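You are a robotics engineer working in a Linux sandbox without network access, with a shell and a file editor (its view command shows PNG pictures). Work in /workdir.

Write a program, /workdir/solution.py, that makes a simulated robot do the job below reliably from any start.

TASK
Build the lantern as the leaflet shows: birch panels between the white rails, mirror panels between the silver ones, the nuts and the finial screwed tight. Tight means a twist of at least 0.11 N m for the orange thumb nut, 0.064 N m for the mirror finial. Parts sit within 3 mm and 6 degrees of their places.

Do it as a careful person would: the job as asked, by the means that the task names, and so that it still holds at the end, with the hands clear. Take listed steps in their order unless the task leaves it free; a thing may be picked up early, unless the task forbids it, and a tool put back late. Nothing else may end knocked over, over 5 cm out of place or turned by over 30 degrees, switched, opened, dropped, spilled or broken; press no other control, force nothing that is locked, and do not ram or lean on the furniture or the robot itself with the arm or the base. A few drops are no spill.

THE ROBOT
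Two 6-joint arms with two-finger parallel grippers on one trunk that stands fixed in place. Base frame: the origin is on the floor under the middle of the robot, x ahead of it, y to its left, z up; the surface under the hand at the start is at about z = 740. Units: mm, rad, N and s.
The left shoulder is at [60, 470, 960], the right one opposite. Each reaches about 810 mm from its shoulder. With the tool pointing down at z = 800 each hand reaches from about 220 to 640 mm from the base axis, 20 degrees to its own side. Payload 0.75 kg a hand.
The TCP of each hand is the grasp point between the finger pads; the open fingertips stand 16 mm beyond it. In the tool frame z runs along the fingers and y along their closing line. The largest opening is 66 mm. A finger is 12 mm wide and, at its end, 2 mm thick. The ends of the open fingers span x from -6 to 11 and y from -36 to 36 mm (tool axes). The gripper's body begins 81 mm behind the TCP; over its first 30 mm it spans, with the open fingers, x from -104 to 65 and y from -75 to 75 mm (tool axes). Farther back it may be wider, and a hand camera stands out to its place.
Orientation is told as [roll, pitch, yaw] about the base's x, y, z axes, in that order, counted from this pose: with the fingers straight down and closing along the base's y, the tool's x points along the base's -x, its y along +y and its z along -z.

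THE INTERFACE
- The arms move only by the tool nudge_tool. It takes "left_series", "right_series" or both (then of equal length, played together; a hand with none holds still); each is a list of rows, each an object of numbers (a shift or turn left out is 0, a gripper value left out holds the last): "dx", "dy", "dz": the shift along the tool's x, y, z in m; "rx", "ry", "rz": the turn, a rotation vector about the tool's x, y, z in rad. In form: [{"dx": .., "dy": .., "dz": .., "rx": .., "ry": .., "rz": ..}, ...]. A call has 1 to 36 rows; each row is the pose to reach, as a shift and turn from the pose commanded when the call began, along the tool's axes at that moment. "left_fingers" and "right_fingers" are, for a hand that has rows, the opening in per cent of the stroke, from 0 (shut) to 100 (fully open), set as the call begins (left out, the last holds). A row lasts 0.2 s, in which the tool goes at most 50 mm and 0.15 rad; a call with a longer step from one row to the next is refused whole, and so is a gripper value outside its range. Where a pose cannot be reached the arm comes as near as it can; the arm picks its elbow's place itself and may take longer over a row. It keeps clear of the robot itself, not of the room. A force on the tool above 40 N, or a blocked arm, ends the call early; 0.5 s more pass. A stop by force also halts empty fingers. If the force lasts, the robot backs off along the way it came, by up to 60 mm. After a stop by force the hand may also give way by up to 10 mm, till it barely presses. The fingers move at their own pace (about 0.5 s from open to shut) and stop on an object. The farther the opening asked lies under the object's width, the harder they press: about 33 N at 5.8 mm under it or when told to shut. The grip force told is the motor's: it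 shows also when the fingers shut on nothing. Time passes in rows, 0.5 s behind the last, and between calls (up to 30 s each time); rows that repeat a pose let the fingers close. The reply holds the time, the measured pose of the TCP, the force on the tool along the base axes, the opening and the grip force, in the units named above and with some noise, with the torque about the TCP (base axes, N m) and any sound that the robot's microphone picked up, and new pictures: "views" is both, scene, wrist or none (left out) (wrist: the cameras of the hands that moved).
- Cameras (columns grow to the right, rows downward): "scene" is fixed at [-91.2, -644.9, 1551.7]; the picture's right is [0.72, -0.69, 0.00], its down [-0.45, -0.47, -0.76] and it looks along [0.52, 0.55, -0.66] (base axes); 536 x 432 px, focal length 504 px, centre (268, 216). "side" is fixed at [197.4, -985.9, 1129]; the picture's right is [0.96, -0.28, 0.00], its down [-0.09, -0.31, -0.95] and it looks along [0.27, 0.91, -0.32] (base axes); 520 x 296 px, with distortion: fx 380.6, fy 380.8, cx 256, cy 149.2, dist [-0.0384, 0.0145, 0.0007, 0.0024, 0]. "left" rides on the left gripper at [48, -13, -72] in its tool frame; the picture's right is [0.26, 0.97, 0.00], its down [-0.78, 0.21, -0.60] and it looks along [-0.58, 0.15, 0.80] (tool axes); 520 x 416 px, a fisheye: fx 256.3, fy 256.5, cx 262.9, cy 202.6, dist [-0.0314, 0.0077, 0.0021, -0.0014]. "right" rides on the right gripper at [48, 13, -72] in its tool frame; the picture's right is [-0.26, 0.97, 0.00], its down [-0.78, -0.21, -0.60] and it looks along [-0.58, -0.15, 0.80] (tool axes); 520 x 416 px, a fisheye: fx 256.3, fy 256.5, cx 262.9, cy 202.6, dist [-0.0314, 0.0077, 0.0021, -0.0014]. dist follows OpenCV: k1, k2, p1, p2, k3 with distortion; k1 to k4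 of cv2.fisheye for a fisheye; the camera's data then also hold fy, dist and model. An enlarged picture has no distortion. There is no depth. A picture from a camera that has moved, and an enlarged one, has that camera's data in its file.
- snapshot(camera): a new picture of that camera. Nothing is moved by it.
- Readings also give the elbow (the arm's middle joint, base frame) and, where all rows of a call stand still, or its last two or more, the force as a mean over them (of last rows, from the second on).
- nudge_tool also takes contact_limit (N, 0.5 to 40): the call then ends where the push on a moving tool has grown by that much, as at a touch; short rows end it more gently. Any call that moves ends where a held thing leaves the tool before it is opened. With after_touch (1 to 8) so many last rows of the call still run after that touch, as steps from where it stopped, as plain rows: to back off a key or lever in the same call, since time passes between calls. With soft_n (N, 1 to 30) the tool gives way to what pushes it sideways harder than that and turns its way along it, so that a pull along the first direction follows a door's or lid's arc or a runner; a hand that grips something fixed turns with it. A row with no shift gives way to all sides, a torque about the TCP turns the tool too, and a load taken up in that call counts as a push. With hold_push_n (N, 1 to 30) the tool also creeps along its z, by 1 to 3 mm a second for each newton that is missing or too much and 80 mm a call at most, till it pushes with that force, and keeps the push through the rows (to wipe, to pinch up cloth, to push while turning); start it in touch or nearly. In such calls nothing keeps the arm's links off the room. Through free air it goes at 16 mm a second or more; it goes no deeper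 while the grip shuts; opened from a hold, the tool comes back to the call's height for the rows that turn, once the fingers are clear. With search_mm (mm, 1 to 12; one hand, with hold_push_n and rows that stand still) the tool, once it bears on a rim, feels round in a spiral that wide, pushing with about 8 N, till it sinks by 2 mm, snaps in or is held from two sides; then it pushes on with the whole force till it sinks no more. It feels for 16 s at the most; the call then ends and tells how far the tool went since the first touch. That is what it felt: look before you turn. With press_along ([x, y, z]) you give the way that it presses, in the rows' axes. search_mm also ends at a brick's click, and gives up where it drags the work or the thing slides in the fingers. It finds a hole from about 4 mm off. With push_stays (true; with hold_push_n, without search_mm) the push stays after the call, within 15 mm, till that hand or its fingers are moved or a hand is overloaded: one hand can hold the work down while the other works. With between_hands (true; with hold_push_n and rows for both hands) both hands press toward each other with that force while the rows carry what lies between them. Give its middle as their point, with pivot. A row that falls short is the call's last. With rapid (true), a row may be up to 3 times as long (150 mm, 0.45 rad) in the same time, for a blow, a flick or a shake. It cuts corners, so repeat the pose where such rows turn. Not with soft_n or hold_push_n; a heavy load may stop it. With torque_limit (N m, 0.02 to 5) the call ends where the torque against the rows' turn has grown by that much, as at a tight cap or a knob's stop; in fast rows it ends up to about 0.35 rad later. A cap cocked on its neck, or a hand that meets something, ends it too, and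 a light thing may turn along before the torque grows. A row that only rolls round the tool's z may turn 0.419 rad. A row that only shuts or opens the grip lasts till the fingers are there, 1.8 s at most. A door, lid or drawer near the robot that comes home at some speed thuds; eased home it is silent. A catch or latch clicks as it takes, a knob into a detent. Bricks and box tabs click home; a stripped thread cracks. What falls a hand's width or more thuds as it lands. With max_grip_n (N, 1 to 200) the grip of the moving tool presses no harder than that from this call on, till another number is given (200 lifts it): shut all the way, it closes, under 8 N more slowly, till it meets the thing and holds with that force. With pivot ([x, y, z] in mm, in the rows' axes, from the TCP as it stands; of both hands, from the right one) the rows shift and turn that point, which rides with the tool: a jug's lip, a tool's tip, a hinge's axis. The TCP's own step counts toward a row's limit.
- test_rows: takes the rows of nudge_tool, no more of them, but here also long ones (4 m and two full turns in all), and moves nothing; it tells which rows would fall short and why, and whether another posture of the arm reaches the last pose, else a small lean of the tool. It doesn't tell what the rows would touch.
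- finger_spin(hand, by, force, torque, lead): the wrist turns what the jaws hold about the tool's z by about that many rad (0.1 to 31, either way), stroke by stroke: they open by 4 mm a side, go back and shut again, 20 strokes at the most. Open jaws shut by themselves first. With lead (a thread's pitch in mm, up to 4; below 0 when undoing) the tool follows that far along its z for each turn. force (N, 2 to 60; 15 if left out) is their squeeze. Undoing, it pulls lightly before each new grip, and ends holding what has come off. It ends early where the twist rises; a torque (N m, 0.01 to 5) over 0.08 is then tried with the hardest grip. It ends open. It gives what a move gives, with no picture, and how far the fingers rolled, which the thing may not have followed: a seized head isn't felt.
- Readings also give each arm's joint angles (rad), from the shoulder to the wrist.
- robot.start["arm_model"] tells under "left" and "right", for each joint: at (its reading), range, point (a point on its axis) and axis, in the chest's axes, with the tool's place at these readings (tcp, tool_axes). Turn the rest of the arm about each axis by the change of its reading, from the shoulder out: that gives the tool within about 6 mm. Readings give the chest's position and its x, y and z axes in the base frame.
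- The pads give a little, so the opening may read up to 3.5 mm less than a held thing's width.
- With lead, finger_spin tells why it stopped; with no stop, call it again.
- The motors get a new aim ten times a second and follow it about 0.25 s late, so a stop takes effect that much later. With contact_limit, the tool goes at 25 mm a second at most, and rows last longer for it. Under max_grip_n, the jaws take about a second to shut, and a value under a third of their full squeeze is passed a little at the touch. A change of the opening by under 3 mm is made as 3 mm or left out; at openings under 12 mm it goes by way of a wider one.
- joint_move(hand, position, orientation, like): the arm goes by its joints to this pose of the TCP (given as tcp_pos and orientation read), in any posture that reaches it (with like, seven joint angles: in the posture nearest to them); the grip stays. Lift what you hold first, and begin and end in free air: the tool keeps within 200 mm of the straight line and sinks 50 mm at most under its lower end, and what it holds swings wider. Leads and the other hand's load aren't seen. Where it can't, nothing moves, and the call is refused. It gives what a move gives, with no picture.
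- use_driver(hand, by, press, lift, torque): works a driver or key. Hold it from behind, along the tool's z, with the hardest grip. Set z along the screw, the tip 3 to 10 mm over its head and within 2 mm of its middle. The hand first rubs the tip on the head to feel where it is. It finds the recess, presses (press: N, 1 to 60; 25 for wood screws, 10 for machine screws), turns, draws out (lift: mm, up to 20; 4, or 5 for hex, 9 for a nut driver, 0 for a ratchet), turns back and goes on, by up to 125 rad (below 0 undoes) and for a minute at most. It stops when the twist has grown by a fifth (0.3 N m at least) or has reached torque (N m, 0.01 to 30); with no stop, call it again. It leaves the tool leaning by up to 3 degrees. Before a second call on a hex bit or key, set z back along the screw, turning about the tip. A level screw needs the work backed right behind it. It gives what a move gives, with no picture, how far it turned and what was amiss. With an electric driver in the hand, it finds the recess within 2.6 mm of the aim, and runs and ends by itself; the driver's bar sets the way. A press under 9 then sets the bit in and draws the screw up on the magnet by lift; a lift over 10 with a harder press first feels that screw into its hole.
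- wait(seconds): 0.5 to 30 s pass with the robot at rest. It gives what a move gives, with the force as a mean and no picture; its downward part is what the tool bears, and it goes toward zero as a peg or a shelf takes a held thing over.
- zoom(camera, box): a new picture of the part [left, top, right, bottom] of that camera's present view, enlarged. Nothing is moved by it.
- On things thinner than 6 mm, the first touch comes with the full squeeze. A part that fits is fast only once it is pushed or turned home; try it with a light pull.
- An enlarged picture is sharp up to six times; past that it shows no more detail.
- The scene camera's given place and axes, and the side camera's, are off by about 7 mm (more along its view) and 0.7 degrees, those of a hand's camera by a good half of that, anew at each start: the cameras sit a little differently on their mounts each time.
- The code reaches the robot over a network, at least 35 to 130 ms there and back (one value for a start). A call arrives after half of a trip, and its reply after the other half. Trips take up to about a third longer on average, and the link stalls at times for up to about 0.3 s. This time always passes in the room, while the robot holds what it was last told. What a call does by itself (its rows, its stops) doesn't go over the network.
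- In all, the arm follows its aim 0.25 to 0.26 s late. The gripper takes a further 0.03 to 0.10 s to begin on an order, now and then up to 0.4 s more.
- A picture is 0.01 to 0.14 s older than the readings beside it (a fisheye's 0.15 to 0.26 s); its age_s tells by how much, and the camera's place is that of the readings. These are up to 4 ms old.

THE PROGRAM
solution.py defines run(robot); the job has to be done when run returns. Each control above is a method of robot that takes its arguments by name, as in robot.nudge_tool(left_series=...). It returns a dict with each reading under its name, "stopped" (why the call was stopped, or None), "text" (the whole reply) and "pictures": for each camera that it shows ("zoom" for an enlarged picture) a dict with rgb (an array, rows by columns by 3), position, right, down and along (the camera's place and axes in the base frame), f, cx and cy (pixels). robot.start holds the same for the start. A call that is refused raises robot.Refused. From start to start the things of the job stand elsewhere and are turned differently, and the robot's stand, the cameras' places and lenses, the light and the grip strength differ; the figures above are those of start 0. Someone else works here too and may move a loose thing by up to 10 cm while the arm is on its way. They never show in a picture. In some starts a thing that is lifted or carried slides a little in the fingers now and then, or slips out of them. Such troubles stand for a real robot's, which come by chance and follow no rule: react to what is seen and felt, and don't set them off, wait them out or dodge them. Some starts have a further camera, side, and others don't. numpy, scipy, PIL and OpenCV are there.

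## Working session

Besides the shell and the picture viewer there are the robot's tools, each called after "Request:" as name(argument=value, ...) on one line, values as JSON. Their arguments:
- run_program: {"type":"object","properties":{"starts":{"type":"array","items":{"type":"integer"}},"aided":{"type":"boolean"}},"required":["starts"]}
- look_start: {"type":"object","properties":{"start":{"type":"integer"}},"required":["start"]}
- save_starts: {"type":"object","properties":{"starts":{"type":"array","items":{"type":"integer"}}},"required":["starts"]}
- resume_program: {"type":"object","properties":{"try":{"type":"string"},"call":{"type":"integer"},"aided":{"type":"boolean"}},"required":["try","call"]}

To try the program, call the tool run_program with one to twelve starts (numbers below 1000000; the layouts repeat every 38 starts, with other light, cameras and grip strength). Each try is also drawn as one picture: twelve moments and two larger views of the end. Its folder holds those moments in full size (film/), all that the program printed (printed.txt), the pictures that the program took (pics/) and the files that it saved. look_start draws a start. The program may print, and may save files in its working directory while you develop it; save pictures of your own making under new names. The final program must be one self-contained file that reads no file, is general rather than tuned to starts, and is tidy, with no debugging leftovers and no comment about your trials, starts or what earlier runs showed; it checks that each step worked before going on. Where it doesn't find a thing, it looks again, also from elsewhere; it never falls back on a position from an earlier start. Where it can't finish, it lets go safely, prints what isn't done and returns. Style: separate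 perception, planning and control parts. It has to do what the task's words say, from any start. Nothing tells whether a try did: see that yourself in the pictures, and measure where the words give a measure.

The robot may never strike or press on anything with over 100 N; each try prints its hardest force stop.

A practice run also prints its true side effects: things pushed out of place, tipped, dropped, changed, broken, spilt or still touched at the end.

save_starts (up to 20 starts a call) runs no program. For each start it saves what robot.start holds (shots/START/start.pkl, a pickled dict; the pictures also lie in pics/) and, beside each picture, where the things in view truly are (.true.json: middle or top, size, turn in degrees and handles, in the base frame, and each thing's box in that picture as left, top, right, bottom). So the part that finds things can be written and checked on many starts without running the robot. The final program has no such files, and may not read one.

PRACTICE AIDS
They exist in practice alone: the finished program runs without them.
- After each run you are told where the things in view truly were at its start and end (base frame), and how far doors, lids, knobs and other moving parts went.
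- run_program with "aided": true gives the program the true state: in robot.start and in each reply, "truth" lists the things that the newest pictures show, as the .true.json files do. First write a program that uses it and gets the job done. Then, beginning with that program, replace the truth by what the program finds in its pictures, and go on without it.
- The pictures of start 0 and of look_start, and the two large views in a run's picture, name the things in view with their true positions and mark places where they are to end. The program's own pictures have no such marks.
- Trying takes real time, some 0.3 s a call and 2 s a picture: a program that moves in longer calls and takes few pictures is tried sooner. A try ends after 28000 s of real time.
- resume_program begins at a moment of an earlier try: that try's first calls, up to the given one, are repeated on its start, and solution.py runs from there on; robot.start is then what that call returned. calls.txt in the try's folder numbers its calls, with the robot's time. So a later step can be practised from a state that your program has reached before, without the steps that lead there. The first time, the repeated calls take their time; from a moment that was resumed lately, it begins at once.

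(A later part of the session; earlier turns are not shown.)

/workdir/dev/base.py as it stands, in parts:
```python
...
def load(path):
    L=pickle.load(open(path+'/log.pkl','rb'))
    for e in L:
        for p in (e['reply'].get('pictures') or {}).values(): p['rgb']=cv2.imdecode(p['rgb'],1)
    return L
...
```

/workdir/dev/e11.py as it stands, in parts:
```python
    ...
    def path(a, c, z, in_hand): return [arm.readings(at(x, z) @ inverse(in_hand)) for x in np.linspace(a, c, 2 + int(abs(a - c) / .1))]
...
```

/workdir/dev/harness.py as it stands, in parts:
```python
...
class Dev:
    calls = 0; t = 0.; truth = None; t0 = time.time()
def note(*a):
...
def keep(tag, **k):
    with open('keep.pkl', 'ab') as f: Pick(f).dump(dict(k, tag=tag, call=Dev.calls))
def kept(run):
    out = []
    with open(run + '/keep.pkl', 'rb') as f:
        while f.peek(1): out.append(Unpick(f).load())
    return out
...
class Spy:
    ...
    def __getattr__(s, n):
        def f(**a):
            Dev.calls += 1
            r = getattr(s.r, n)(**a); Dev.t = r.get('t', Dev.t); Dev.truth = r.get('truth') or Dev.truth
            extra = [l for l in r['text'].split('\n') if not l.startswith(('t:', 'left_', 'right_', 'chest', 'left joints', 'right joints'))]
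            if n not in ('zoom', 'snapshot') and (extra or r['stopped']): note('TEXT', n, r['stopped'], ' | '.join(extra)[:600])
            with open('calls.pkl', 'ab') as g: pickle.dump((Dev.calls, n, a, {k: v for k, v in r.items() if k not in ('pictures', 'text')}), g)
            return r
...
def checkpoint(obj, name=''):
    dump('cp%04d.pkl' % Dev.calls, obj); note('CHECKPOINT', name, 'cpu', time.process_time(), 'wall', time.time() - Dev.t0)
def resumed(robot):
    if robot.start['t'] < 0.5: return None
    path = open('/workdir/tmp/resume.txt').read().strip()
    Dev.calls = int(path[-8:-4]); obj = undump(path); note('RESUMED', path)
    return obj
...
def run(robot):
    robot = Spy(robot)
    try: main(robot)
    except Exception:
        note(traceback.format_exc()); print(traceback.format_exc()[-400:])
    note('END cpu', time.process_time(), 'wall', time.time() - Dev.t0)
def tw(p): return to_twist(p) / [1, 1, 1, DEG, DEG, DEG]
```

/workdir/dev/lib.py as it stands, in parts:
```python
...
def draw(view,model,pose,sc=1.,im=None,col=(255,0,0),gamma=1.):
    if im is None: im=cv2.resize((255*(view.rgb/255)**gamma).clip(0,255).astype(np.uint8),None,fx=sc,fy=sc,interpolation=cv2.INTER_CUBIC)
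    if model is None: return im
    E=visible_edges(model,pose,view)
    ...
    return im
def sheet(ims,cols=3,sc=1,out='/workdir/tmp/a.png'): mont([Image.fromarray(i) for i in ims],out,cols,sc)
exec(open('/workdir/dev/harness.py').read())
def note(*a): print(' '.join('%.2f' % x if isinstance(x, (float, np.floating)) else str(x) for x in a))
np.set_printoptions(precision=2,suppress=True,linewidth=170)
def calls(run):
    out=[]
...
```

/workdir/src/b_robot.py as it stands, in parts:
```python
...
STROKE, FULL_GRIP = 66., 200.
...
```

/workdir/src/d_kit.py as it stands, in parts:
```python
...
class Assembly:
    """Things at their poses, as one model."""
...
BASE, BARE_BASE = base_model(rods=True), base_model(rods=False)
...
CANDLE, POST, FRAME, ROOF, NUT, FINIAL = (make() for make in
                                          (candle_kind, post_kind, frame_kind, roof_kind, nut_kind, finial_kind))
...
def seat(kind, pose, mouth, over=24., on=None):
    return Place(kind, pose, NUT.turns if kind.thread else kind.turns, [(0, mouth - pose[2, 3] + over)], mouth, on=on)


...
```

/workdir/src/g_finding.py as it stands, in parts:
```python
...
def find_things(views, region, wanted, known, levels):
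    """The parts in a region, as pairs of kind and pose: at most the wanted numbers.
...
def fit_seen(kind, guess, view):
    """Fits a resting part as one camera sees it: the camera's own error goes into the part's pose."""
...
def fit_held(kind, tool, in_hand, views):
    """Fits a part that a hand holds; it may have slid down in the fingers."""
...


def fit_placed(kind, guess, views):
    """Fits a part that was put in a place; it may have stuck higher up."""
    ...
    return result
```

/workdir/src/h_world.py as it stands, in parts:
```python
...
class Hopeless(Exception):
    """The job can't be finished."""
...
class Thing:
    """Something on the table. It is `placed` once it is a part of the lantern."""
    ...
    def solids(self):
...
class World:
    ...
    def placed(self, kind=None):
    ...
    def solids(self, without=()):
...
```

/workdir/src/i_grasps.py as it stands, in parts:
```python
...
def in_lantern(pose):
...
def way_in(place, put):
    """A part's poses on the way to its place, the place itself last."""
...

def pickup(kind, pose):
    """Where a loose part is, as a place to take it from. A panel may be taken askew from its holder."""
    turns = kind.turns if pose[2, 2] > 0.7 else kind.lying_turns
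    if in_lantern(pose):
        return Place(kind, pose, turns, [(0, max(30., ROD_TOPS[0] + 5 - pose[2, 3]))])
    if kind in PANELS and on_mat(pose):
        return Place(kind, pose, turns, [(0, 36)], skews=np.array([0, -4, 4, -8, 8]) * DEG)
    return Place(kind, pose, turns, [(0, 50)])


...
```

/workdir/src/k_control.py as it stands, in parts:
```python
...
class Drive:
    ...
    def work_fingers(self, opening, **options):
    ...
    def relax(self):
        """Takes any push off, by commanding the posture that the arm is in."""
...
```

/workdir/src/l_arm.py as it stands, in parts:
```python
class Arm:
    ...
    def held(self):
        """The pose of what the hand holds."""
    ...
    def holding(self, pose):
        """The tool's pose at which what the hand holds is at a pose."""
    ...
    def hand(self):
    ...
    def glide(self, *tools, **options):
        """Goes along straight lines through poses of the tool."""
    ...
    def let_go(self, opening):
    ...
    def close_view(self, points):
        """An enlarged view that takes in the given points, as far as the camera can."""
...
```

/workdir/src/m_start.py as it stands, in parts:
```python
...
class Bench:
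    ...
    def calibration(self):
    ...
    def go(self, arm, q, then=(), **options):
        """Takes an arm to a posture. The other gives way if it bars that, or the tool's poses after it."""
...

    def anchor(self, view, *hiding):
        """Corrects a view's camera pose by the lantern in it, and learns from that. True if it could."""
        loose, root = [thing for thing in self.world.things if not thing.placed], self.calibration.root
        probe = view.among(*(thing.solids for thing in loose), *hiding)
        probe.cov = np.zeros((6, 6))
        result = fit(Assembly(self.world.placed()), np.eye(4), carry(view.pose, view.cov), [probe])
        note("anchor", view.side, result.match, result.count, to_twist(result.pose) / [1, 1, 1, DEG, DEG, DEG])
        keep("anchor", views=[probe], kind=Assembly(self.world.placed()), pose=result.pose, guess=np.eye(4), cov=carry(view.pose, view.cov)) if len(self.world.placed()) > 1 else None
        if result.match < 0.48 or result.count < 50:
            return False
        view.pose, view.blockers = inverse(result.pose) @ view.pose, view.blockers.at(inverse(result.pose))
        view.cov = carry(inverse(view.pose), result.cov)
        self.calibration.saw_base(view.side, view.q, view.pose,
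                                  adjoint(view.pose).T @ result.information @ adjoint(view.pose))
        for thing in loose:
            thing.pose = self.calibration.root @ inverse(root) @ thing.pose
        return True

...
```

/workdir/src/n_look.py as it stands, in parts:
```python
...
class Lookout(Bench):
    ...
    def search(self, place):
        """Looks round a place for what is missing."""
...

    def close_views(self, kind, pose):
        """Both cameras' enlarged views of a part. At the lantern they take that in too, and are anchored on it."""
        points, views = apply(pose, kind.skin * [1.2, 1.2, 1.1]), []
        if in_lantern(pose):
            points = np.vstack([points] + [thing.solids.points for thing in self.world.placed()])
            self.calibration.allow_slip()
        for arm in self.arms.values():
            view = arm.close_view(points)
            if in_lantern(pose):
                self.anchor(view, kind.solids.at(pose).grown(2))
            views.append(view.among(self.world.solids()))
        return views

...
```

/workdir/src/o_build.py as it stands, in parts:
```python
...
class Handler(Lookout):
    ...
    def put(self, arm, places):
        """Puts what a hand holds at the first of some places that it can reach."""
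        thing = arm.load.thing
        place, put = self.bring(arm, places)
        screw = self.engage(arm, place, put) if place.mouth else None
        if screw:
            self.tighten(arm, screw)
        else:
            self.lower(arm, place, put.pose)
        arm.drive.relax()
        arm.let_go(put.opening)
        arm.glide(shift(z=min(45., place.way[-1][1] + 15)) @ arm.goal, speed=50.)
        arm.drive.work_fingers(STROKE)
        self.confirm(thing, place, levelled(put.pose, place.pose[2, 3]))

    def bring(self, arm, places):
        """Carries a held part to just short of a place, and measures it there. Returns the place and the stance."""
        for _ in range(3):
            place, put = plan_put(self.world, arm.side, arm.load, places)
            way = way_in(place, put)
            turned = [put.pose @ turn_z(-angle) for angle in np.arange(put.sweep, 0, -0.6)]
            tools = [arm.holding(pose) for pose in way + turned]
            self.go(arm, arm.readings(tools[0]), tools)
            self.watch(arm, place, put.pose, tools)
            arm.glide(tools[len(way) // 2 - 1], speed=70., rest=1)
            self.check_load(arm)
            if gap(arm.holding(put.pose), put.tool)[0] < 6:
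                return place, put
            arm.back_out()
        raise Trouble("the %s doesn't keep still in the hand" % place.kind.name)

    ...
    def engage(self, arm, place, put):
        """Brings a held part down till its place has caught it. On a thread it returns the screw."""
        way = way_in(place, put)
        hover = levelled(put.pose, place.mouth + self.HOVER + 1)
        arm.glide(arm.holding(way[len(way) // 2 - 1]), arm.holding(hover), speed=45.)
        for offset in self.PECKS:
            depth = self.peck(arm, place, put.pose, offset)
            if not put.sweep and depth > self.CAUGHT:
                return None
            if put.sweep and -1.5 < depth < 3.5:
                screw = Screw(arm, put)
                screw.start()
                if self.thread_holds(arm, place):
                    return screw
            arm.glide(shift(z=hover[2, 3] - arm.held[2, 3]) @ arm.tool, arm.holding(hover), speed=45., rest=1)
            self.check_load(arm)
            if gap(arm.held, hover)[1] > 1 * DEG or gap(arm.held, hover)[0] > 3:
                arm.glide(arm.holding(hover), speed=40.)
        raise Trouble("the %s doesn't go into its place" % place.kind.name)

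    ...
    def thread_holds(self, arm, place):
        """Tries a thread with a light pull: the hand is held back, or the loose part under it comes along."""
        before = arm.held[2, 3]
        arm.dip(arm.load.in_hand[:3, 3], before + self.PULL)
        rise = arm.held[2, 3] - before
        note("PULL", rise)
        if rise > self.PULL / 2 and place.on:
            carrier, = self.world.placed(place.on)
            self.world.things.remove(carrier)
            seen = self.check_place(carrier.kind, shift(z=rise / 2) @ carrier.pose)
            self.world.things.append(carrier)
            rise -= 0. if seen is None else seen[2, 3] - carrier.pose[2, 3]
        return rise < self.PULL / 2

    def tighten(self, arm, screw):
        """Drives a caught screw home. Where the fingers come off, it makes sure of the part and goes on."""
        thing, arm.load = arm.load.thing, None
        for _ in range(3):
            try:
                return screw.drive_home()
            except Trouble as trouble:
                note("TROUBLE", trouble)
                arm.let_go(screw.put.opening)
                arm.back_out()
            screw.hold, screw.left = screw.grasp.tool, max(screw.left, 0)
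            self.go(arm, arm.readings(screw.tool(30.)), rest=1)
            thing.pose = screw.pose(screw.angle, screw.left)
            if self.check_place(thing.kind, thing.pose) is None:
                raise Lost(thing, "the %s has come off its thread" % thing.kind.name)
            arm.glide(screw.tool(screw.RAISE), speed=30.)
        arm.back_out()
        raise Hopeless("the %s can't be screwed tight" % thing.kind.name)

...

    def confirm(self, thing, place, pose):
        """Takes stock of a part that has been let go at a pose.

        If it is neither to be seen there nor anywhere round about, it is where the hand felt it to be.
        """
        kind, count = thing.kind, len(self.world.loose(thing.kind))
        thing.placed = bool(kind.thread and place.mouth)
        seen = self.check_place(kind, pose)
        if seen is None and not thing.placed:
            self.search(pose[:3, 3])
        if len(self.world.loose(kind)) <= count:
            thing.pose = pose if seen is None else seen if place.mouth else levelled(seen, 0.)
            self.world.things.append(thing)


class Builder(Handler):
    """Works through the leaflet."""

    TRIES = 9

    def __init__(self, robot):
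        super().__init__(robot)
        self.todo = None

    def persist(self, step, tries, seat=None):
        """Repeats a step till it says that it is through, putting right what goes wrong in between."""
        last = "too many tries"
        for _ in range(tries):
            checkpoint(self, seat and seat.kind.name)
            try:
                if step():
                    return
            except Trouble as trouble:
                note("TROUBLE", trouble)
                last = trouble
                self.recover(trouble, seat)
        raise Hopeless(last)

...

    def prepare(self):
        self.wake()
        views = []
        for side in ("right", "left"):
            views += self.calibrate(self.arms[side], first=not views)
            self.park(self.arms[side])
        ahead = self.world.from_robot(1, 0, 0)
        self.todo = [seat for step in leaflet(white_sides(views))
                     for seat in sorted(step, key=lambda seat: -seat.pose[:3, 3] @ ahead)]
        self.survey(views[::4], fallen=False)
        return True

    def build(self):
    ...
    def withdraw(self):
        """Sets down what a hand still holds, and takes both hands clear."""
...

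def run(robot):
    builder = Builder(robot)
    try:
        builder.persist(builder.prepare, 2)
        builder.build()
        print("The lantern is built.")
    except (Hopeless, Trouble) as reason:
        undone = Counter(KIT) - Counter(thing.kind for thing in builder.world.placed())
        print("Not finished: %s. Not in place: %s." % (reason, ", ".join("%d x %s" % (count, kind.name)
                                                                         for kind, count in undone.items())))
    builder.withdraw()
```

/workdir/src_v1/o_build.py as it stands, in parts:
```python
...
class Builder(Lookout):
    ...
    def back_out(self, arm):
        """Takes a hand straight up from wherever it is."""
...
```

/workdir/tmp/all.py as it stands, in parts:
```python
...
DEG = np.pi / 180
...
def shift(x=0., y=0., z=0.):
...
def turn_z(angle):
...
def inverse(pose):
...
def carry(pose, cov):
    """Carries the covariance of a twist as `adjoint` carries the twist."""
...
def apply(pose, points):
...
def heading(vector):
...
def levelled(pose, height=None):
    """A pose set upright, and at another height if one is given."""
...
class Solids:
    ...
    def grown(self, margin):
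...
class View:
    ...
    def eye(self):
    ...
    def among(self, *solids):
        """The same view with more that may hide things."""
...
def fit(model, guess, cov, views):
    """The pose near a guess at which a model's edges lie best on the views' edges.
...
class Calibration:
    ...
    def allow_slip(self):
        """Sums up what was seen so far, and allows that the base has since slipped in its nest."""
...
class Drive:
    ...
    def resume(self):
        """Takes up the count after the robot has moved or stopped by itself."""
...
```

```bash
cd /workdir && python3 - <<'E'
def sub(path, old, new):
    s=open(path).read(); assert s.count(old)==1,(path,old[:50],s.count(old)); open(path,'w').write(s.replace(old,new))
def between(path, a, b, new):
    s=open(path).read(); i=s.index(a); j=s.index(b,i) if b else len(s); open(path,'w').write(s[:i]+new+s[j:])
sub('src/d_kit.py','NUT.turns if kind.thread else kind.turns','kind.turns')
sub('src/i_grasps.py','''def pickup(kind, pose):''','''def last_look(place, put):
    """The pose on the way in at which a part is measured: the last before it comes close to anything."""
    return way_in(place, put)[max(0, len(place.way) - 2)]


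def pickup(kind, pose):''')
between('src/m_start.py','    def anchor(','        note("anchor"','''    def anchor(self, view, doubtful=None):
        """Corrects a view's camera pose by the lantern in it, and learns from that. True if it could.

        A `doubtful` thing is left out of the lantern, and so is what may lie behind it.
        """
        loose, root = [thing for thing in self.world.things if not thing.placed], self.calibration.root
        lantern = Assembly([thing for thing in self.world.placed() if thing is not doubtful])
        probe = view.among(*(thing.solids for thing in loose), *([doubtful.solids.grown(2)] if doubtful else []))
        probe.cov = np.zeros((6, 6))
        result = fit(lantern, np.eye(4), carry(view.pose, view.cov), [probe])
''')
sub('src/m_start.py','kind=Assembly(self.world.placed()), pose','kind=lantern, pose')
between('src/n_look.py','    def close_views(',None,'''    def close_views(self, thing):
        """Both cameras' enlarged views of a part. At the lantern they take that in too, and are anchored on it."""
        points, views = apply(thing.pose, thing.kind.skin * [1.2, 1.2, 1.1]), []
        if in_lantern(thing.pose):
            points = np.vstack([points] + [other.solids.points for other in self.world.placed()])
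            self.calibration.allow_slip()
        for arm in self.arms.values():
            view = arm.close_view(points)
            if in_lantern(thing.pose):
                self.anchor(view, thing)
            views.append(view.among(self.world.solids([thing])))
        return views

    def check_load(self, arm):
        """Measures how a part sits in a hand."""
        thing = arm.load.thing
        thing.pose = arm.held
        views = self.close_views(thing)
        result = fit_held(thing.kind, arm.tool, arm.load.in_hand, views)
        note("held", thing.kind.name, result.match, result.count, result.pose[:3, 3] - arm.held[:3, 3], tw(inverse(arm.held) @ result.pose)[3:], np.sqrt(np.diag(result.cov))[:3])
        keep("held", views=views, kind=thing.kind, pose=result.pose, guess=arm.held, tool=arm.tool)
        if result.match > 0.4 and result.count > 15:
            arm.load = arm.load._replace(in_hand=inverse(arm.tool) @ result.pose)

    def check_place(self, thing):
        """Measures a part that has been let go. Returns its pose, or None if it isn't about where it should be."""
        views = self.close_views(thing)
        result = fit_placed(thing.kind, thing.pose, views)
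        note("placed", thing.kind.name, result.match, result.count, tw(inverse(thing.pose) @ result.pose), np.sqrt(np.diag(result.cov))[:3])
        keep("placed", views=views, kind=thing.kind, pose=result.pose, guess=thing.pose)
        return result.pose if result.match > 0.45 and result.count > 15 else None
''')
O='src/o_build.py'
between(O,'''        arm.drive.relax()
        arm.let_go(put.opening)''','    def bring(','''        arm.drive.relax()
        thing.pose = levelled(screw.pose(screw.angle, 0) if screw else put.pose, place.pose[2, 3])
        thing.placed = screw is not None
        self.world.things.append(thing)
        arm.let_go(put.opening)
        arm.glide(shift(z=min(45., place.way[-1][1] + 15)) @ arm.goal, speed=50.)
        arm.drive.work_fingers(STROKE)
        self.confirm(thing)

''')
sub(O,'''            way = way_in(place, put)
            turned = [put.pose @ turn_z(-angle) for angle in np.arange(put.sweep, 0, -0.6)]
            tools = [arm.holding(pose) for pose in way + turned]
''','''            turned = [put.pose @ turn_z(-angle) for angle in np.arange(put.sweep, 0, -0.6)]
            tools = [arm.holding(pose) for pose in way_in(place, put) + turned]
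''')
sub(O,'arm.glide(tools[len(way) // 2 - 1], speed=70., rest=1)','arm.glide(arm.holding(last_look(place, put)), speed=70., rest=1)')
sub(O,'''        way = way_in(place, put)
        hover =''','''        hover =''')
sub(O,'arm.holding(way[len(way) // 2 - 1])','arm.holding(last_look(place, put))')
sub(O,'''            self.world.things.remove(carrier)
            seen = self.check_place(carrier.kind, shift(z=rise / 2) @ carrier.pose)
            self.world.things.append(carrier)
''','''            seen = self.check_place(carrier)
''')
sub(O,'self.check_place(thing.kind, thing.pose) is None','self.check_place(thing) is None')
between(O,'    def confirm(','class Builder(','''    def confirm(self, thing):
        """Looks at a part that has been let go.

        If it is neither to be seen there nor anywhere round about, it is where the hand felt it to be.
        """
        seen, others = self.check_place(thing), len(self.world.loose(thing.kind)) - 1
        if thing.placed:
            if seen is not None and seen[2, 3] > thing.pose[2, 3] + 3:
                print("The %s is tight, but seems to stand too high." % thing.kind.name)
        elif seen is not None:
            thing.pose = seen if in_lantern(seen) else levelled(seen, 0.)
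        else:
            self.world.things.remove(thing)
            self.search(thing.pose[:3, 3])
            if len(self.world.loose(thing.kind)) <= others:
                self.world.things.append(thing)


''')
between(O,'        last = "too many tries"','    def prepare(','''        trouble = None
        for _ in range(tries):
            try:
                if trouble:
                    self.recover(trouble, seat)
                trouble = None
                checkpoint(self, seat and seat.kind.name)
                if step():
                    return
            except Trouble as error:
                trouble = error
                note("TROUBLE", trouble)
        raise Hopeless(trouble or "too many tries")

    def recover(self, trouble, seat):
        """Takes the hands up and, if a part has got lost, looks for it: in its seat, then round about."""
        if isinstance(trouble, Lost) and trouble.thing in self.world.things:
            self.world.things.remove(trouble.thing)
        for arm in self.arms.values():
            arm.back_out()
        if isinstance(trouble, Lost):
            near_seat = in_lantern(trouble.thing.pose) and not seat.kind.thread
            seen = self.check_place(Thing(seat.kind, seat.pose)) if near_seat else None
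            if seen is None:
                self.search(trouble.thing.pose[:3, 3])
            else:
                self.world.things.append(Thing(seat.kind, seen))

''')
sub('dev/harness.py','''def run(robot):
    robot = Spy(robot)''','''real_run = run
class Abort(BaseException): pass
def run(robot):
    robot = Spy(robot)''')
sub('dev/harness.py','''    except Exception:
''','''    except (Exception, Abort):
''')
sub('dev/harness.py','''    calls = 0; t = 0.;''','''    troubles = 0; most_troubles = 8; most_time = 2600; most_wall = 3 * 3600; calls = 0; t = 0.;''')
sub('dev/harness.py','''def note(*a):
''','''def note(*a):
    Dev.troubles += a[0] == 'TROUBLE'
''')
sub('dev/harness.py','''            Dev.calls += 1
''','''            if Dev.troubles > Dev.most_troubles or Dev.t > Dev.most_time or time.time() - Dev.t0 > Dev.most_wall or os.path.exists('/workdir/tmp/abort'): raise Abort()
            Dev.calls += 1
''')
E
cat > dev/e9.py <<'E'
def main(robot):
    b = resumed(robot)
    if b is None: return real_run(robot)
    b.build(); b.withdraw()
E
./build.sh e9
cat > tmp/v3.py <<'E'
exec(open('/workdir/dev/lib.py').read())
K=kept('/workdir/runs/013_start41'); ims=[]
e=[e for e in K if e['tag']=='stock'][0]
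for kind,pose in find_things(e['views'],e['region'],Counter({FRAME:1,FINIAL:1}),BASE.solids,None): print(kind.name,pose[:3,3],heading(pose[:2,0])/DEG)
print([(t['name'],apply(e['root'],t['centre']),t['yaw']) for t in e['truth'] or [] if 'frame' in t['name']])
for e in [e for e in K if e['tag']=='seen' and e['kind'] is FRAME][:2]:
    v=e['views'][0]; t=time.time(); r=fit_seen(FRAME,e['guess'],v); print(r.match,r.count,tw(inverse(e['guess'])@r.pose),time.time()-t)
    ims+=[draw(v,FRAME,e['guess']),draw(v,FRAME,r.pose)]
sheet(ims,2,.8)
E
python3 tmp/v3.py
```

```text
found frame 1.17 [-375.3  -226.04    0.  ] 1.00 1 230.66
found finial 1.06 [-266.41 -102.63    0.  ] 1.00 1 73.74
frame [-375.3  -226.04    0.  ] 100.41601850793543
finial [-266.41 -102.63    0.  ] 2.6604525518748936
[]
0.37244897959183676 196 [-0.61  0.27  0.27 -0.01 -0.05  1.59] 0.46831512451171875
0.3756345177664975 197 [-1.07  0.87  0.12  0.08 -0.09  0.93] 0.4705028533935547
```

View /workdir/tmp/a.png

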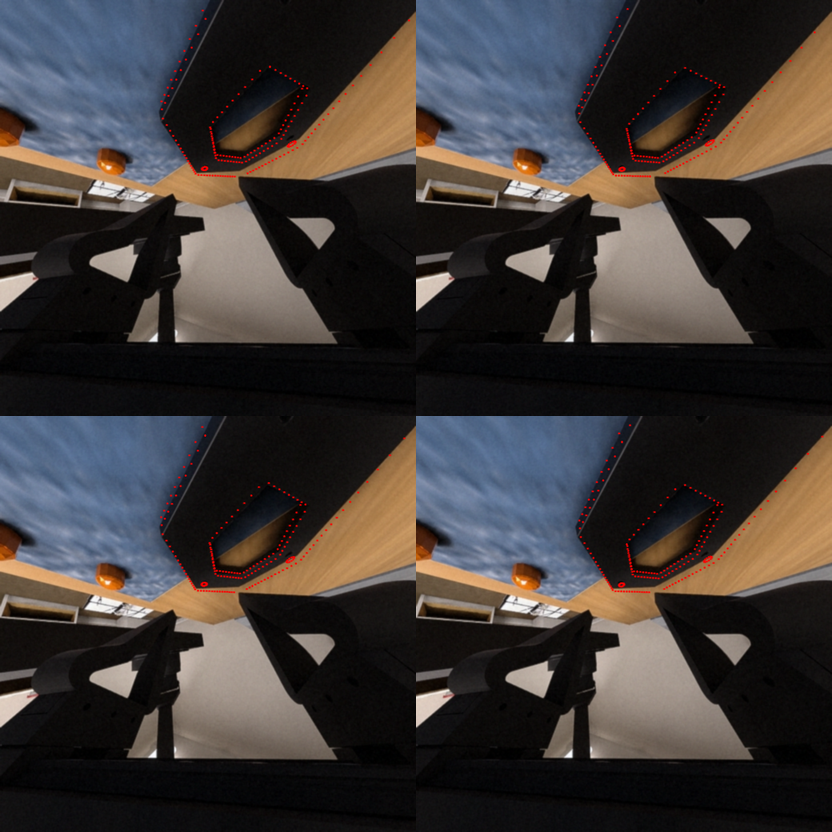

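```bash
cd /workdir && wc -l src/*.py dev/*.py && ls runs | tail -20 && cat build.sh && nproc && free -g
```

```text
   166 src/a_geometry.py
   109 src/b_robot.py
    53 src/c_edges.py
   226 src/d_kit.py
   193 src/e_vision.py
   107 src/f_calibration.py
   234 src/g_finding.py
   218 src/h_world.py
   183 src/i_grasps.py
   167 src/k_control.py
   250 src/l_arm.py
   123 src/m_start.py
   104 src/n_look.py
   292 src/o_build.py
   105 dev/base.py
    31 dev/e1.py
    27 dev/e10.py
    68 dev/e11.py
    39 dev/e2.py
    41 dev/e3.py
    16 dev/e4.py
    47 dev/e5.py
    19 dev/e6.py
    22 dev/e7.py
    72 dev/e8.py
     4 dev/e9.py
    70 dev/harness.py
    12 dev/layouts.py
    54 dev/lib.py
    68 dev/vis.py
    51 dev/xlib.py
  3171 total
010_start76
011_start0
011_start1
011_start3
011_start9
012_start0
012_start1
012_start2
012_start3
013_start38
013_start40
013_start41
013_start45
013_start47
013_start52
014_start45
015_start0
015_start114
015_start38
015_start76
#!/bin/bash
cd /workdir; cat src/[a-z]_*.py dev/harness.py dev/$1.py > solution.py; python3 -m pyflakes solution.py 2>/dev/null | head; python3 -c "exec(open('solution.py').read())"
2
               total        used        free      shared  buff/cache   available
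Mem:               3           0           3           0           0           3
Swap:              0           0           0
```

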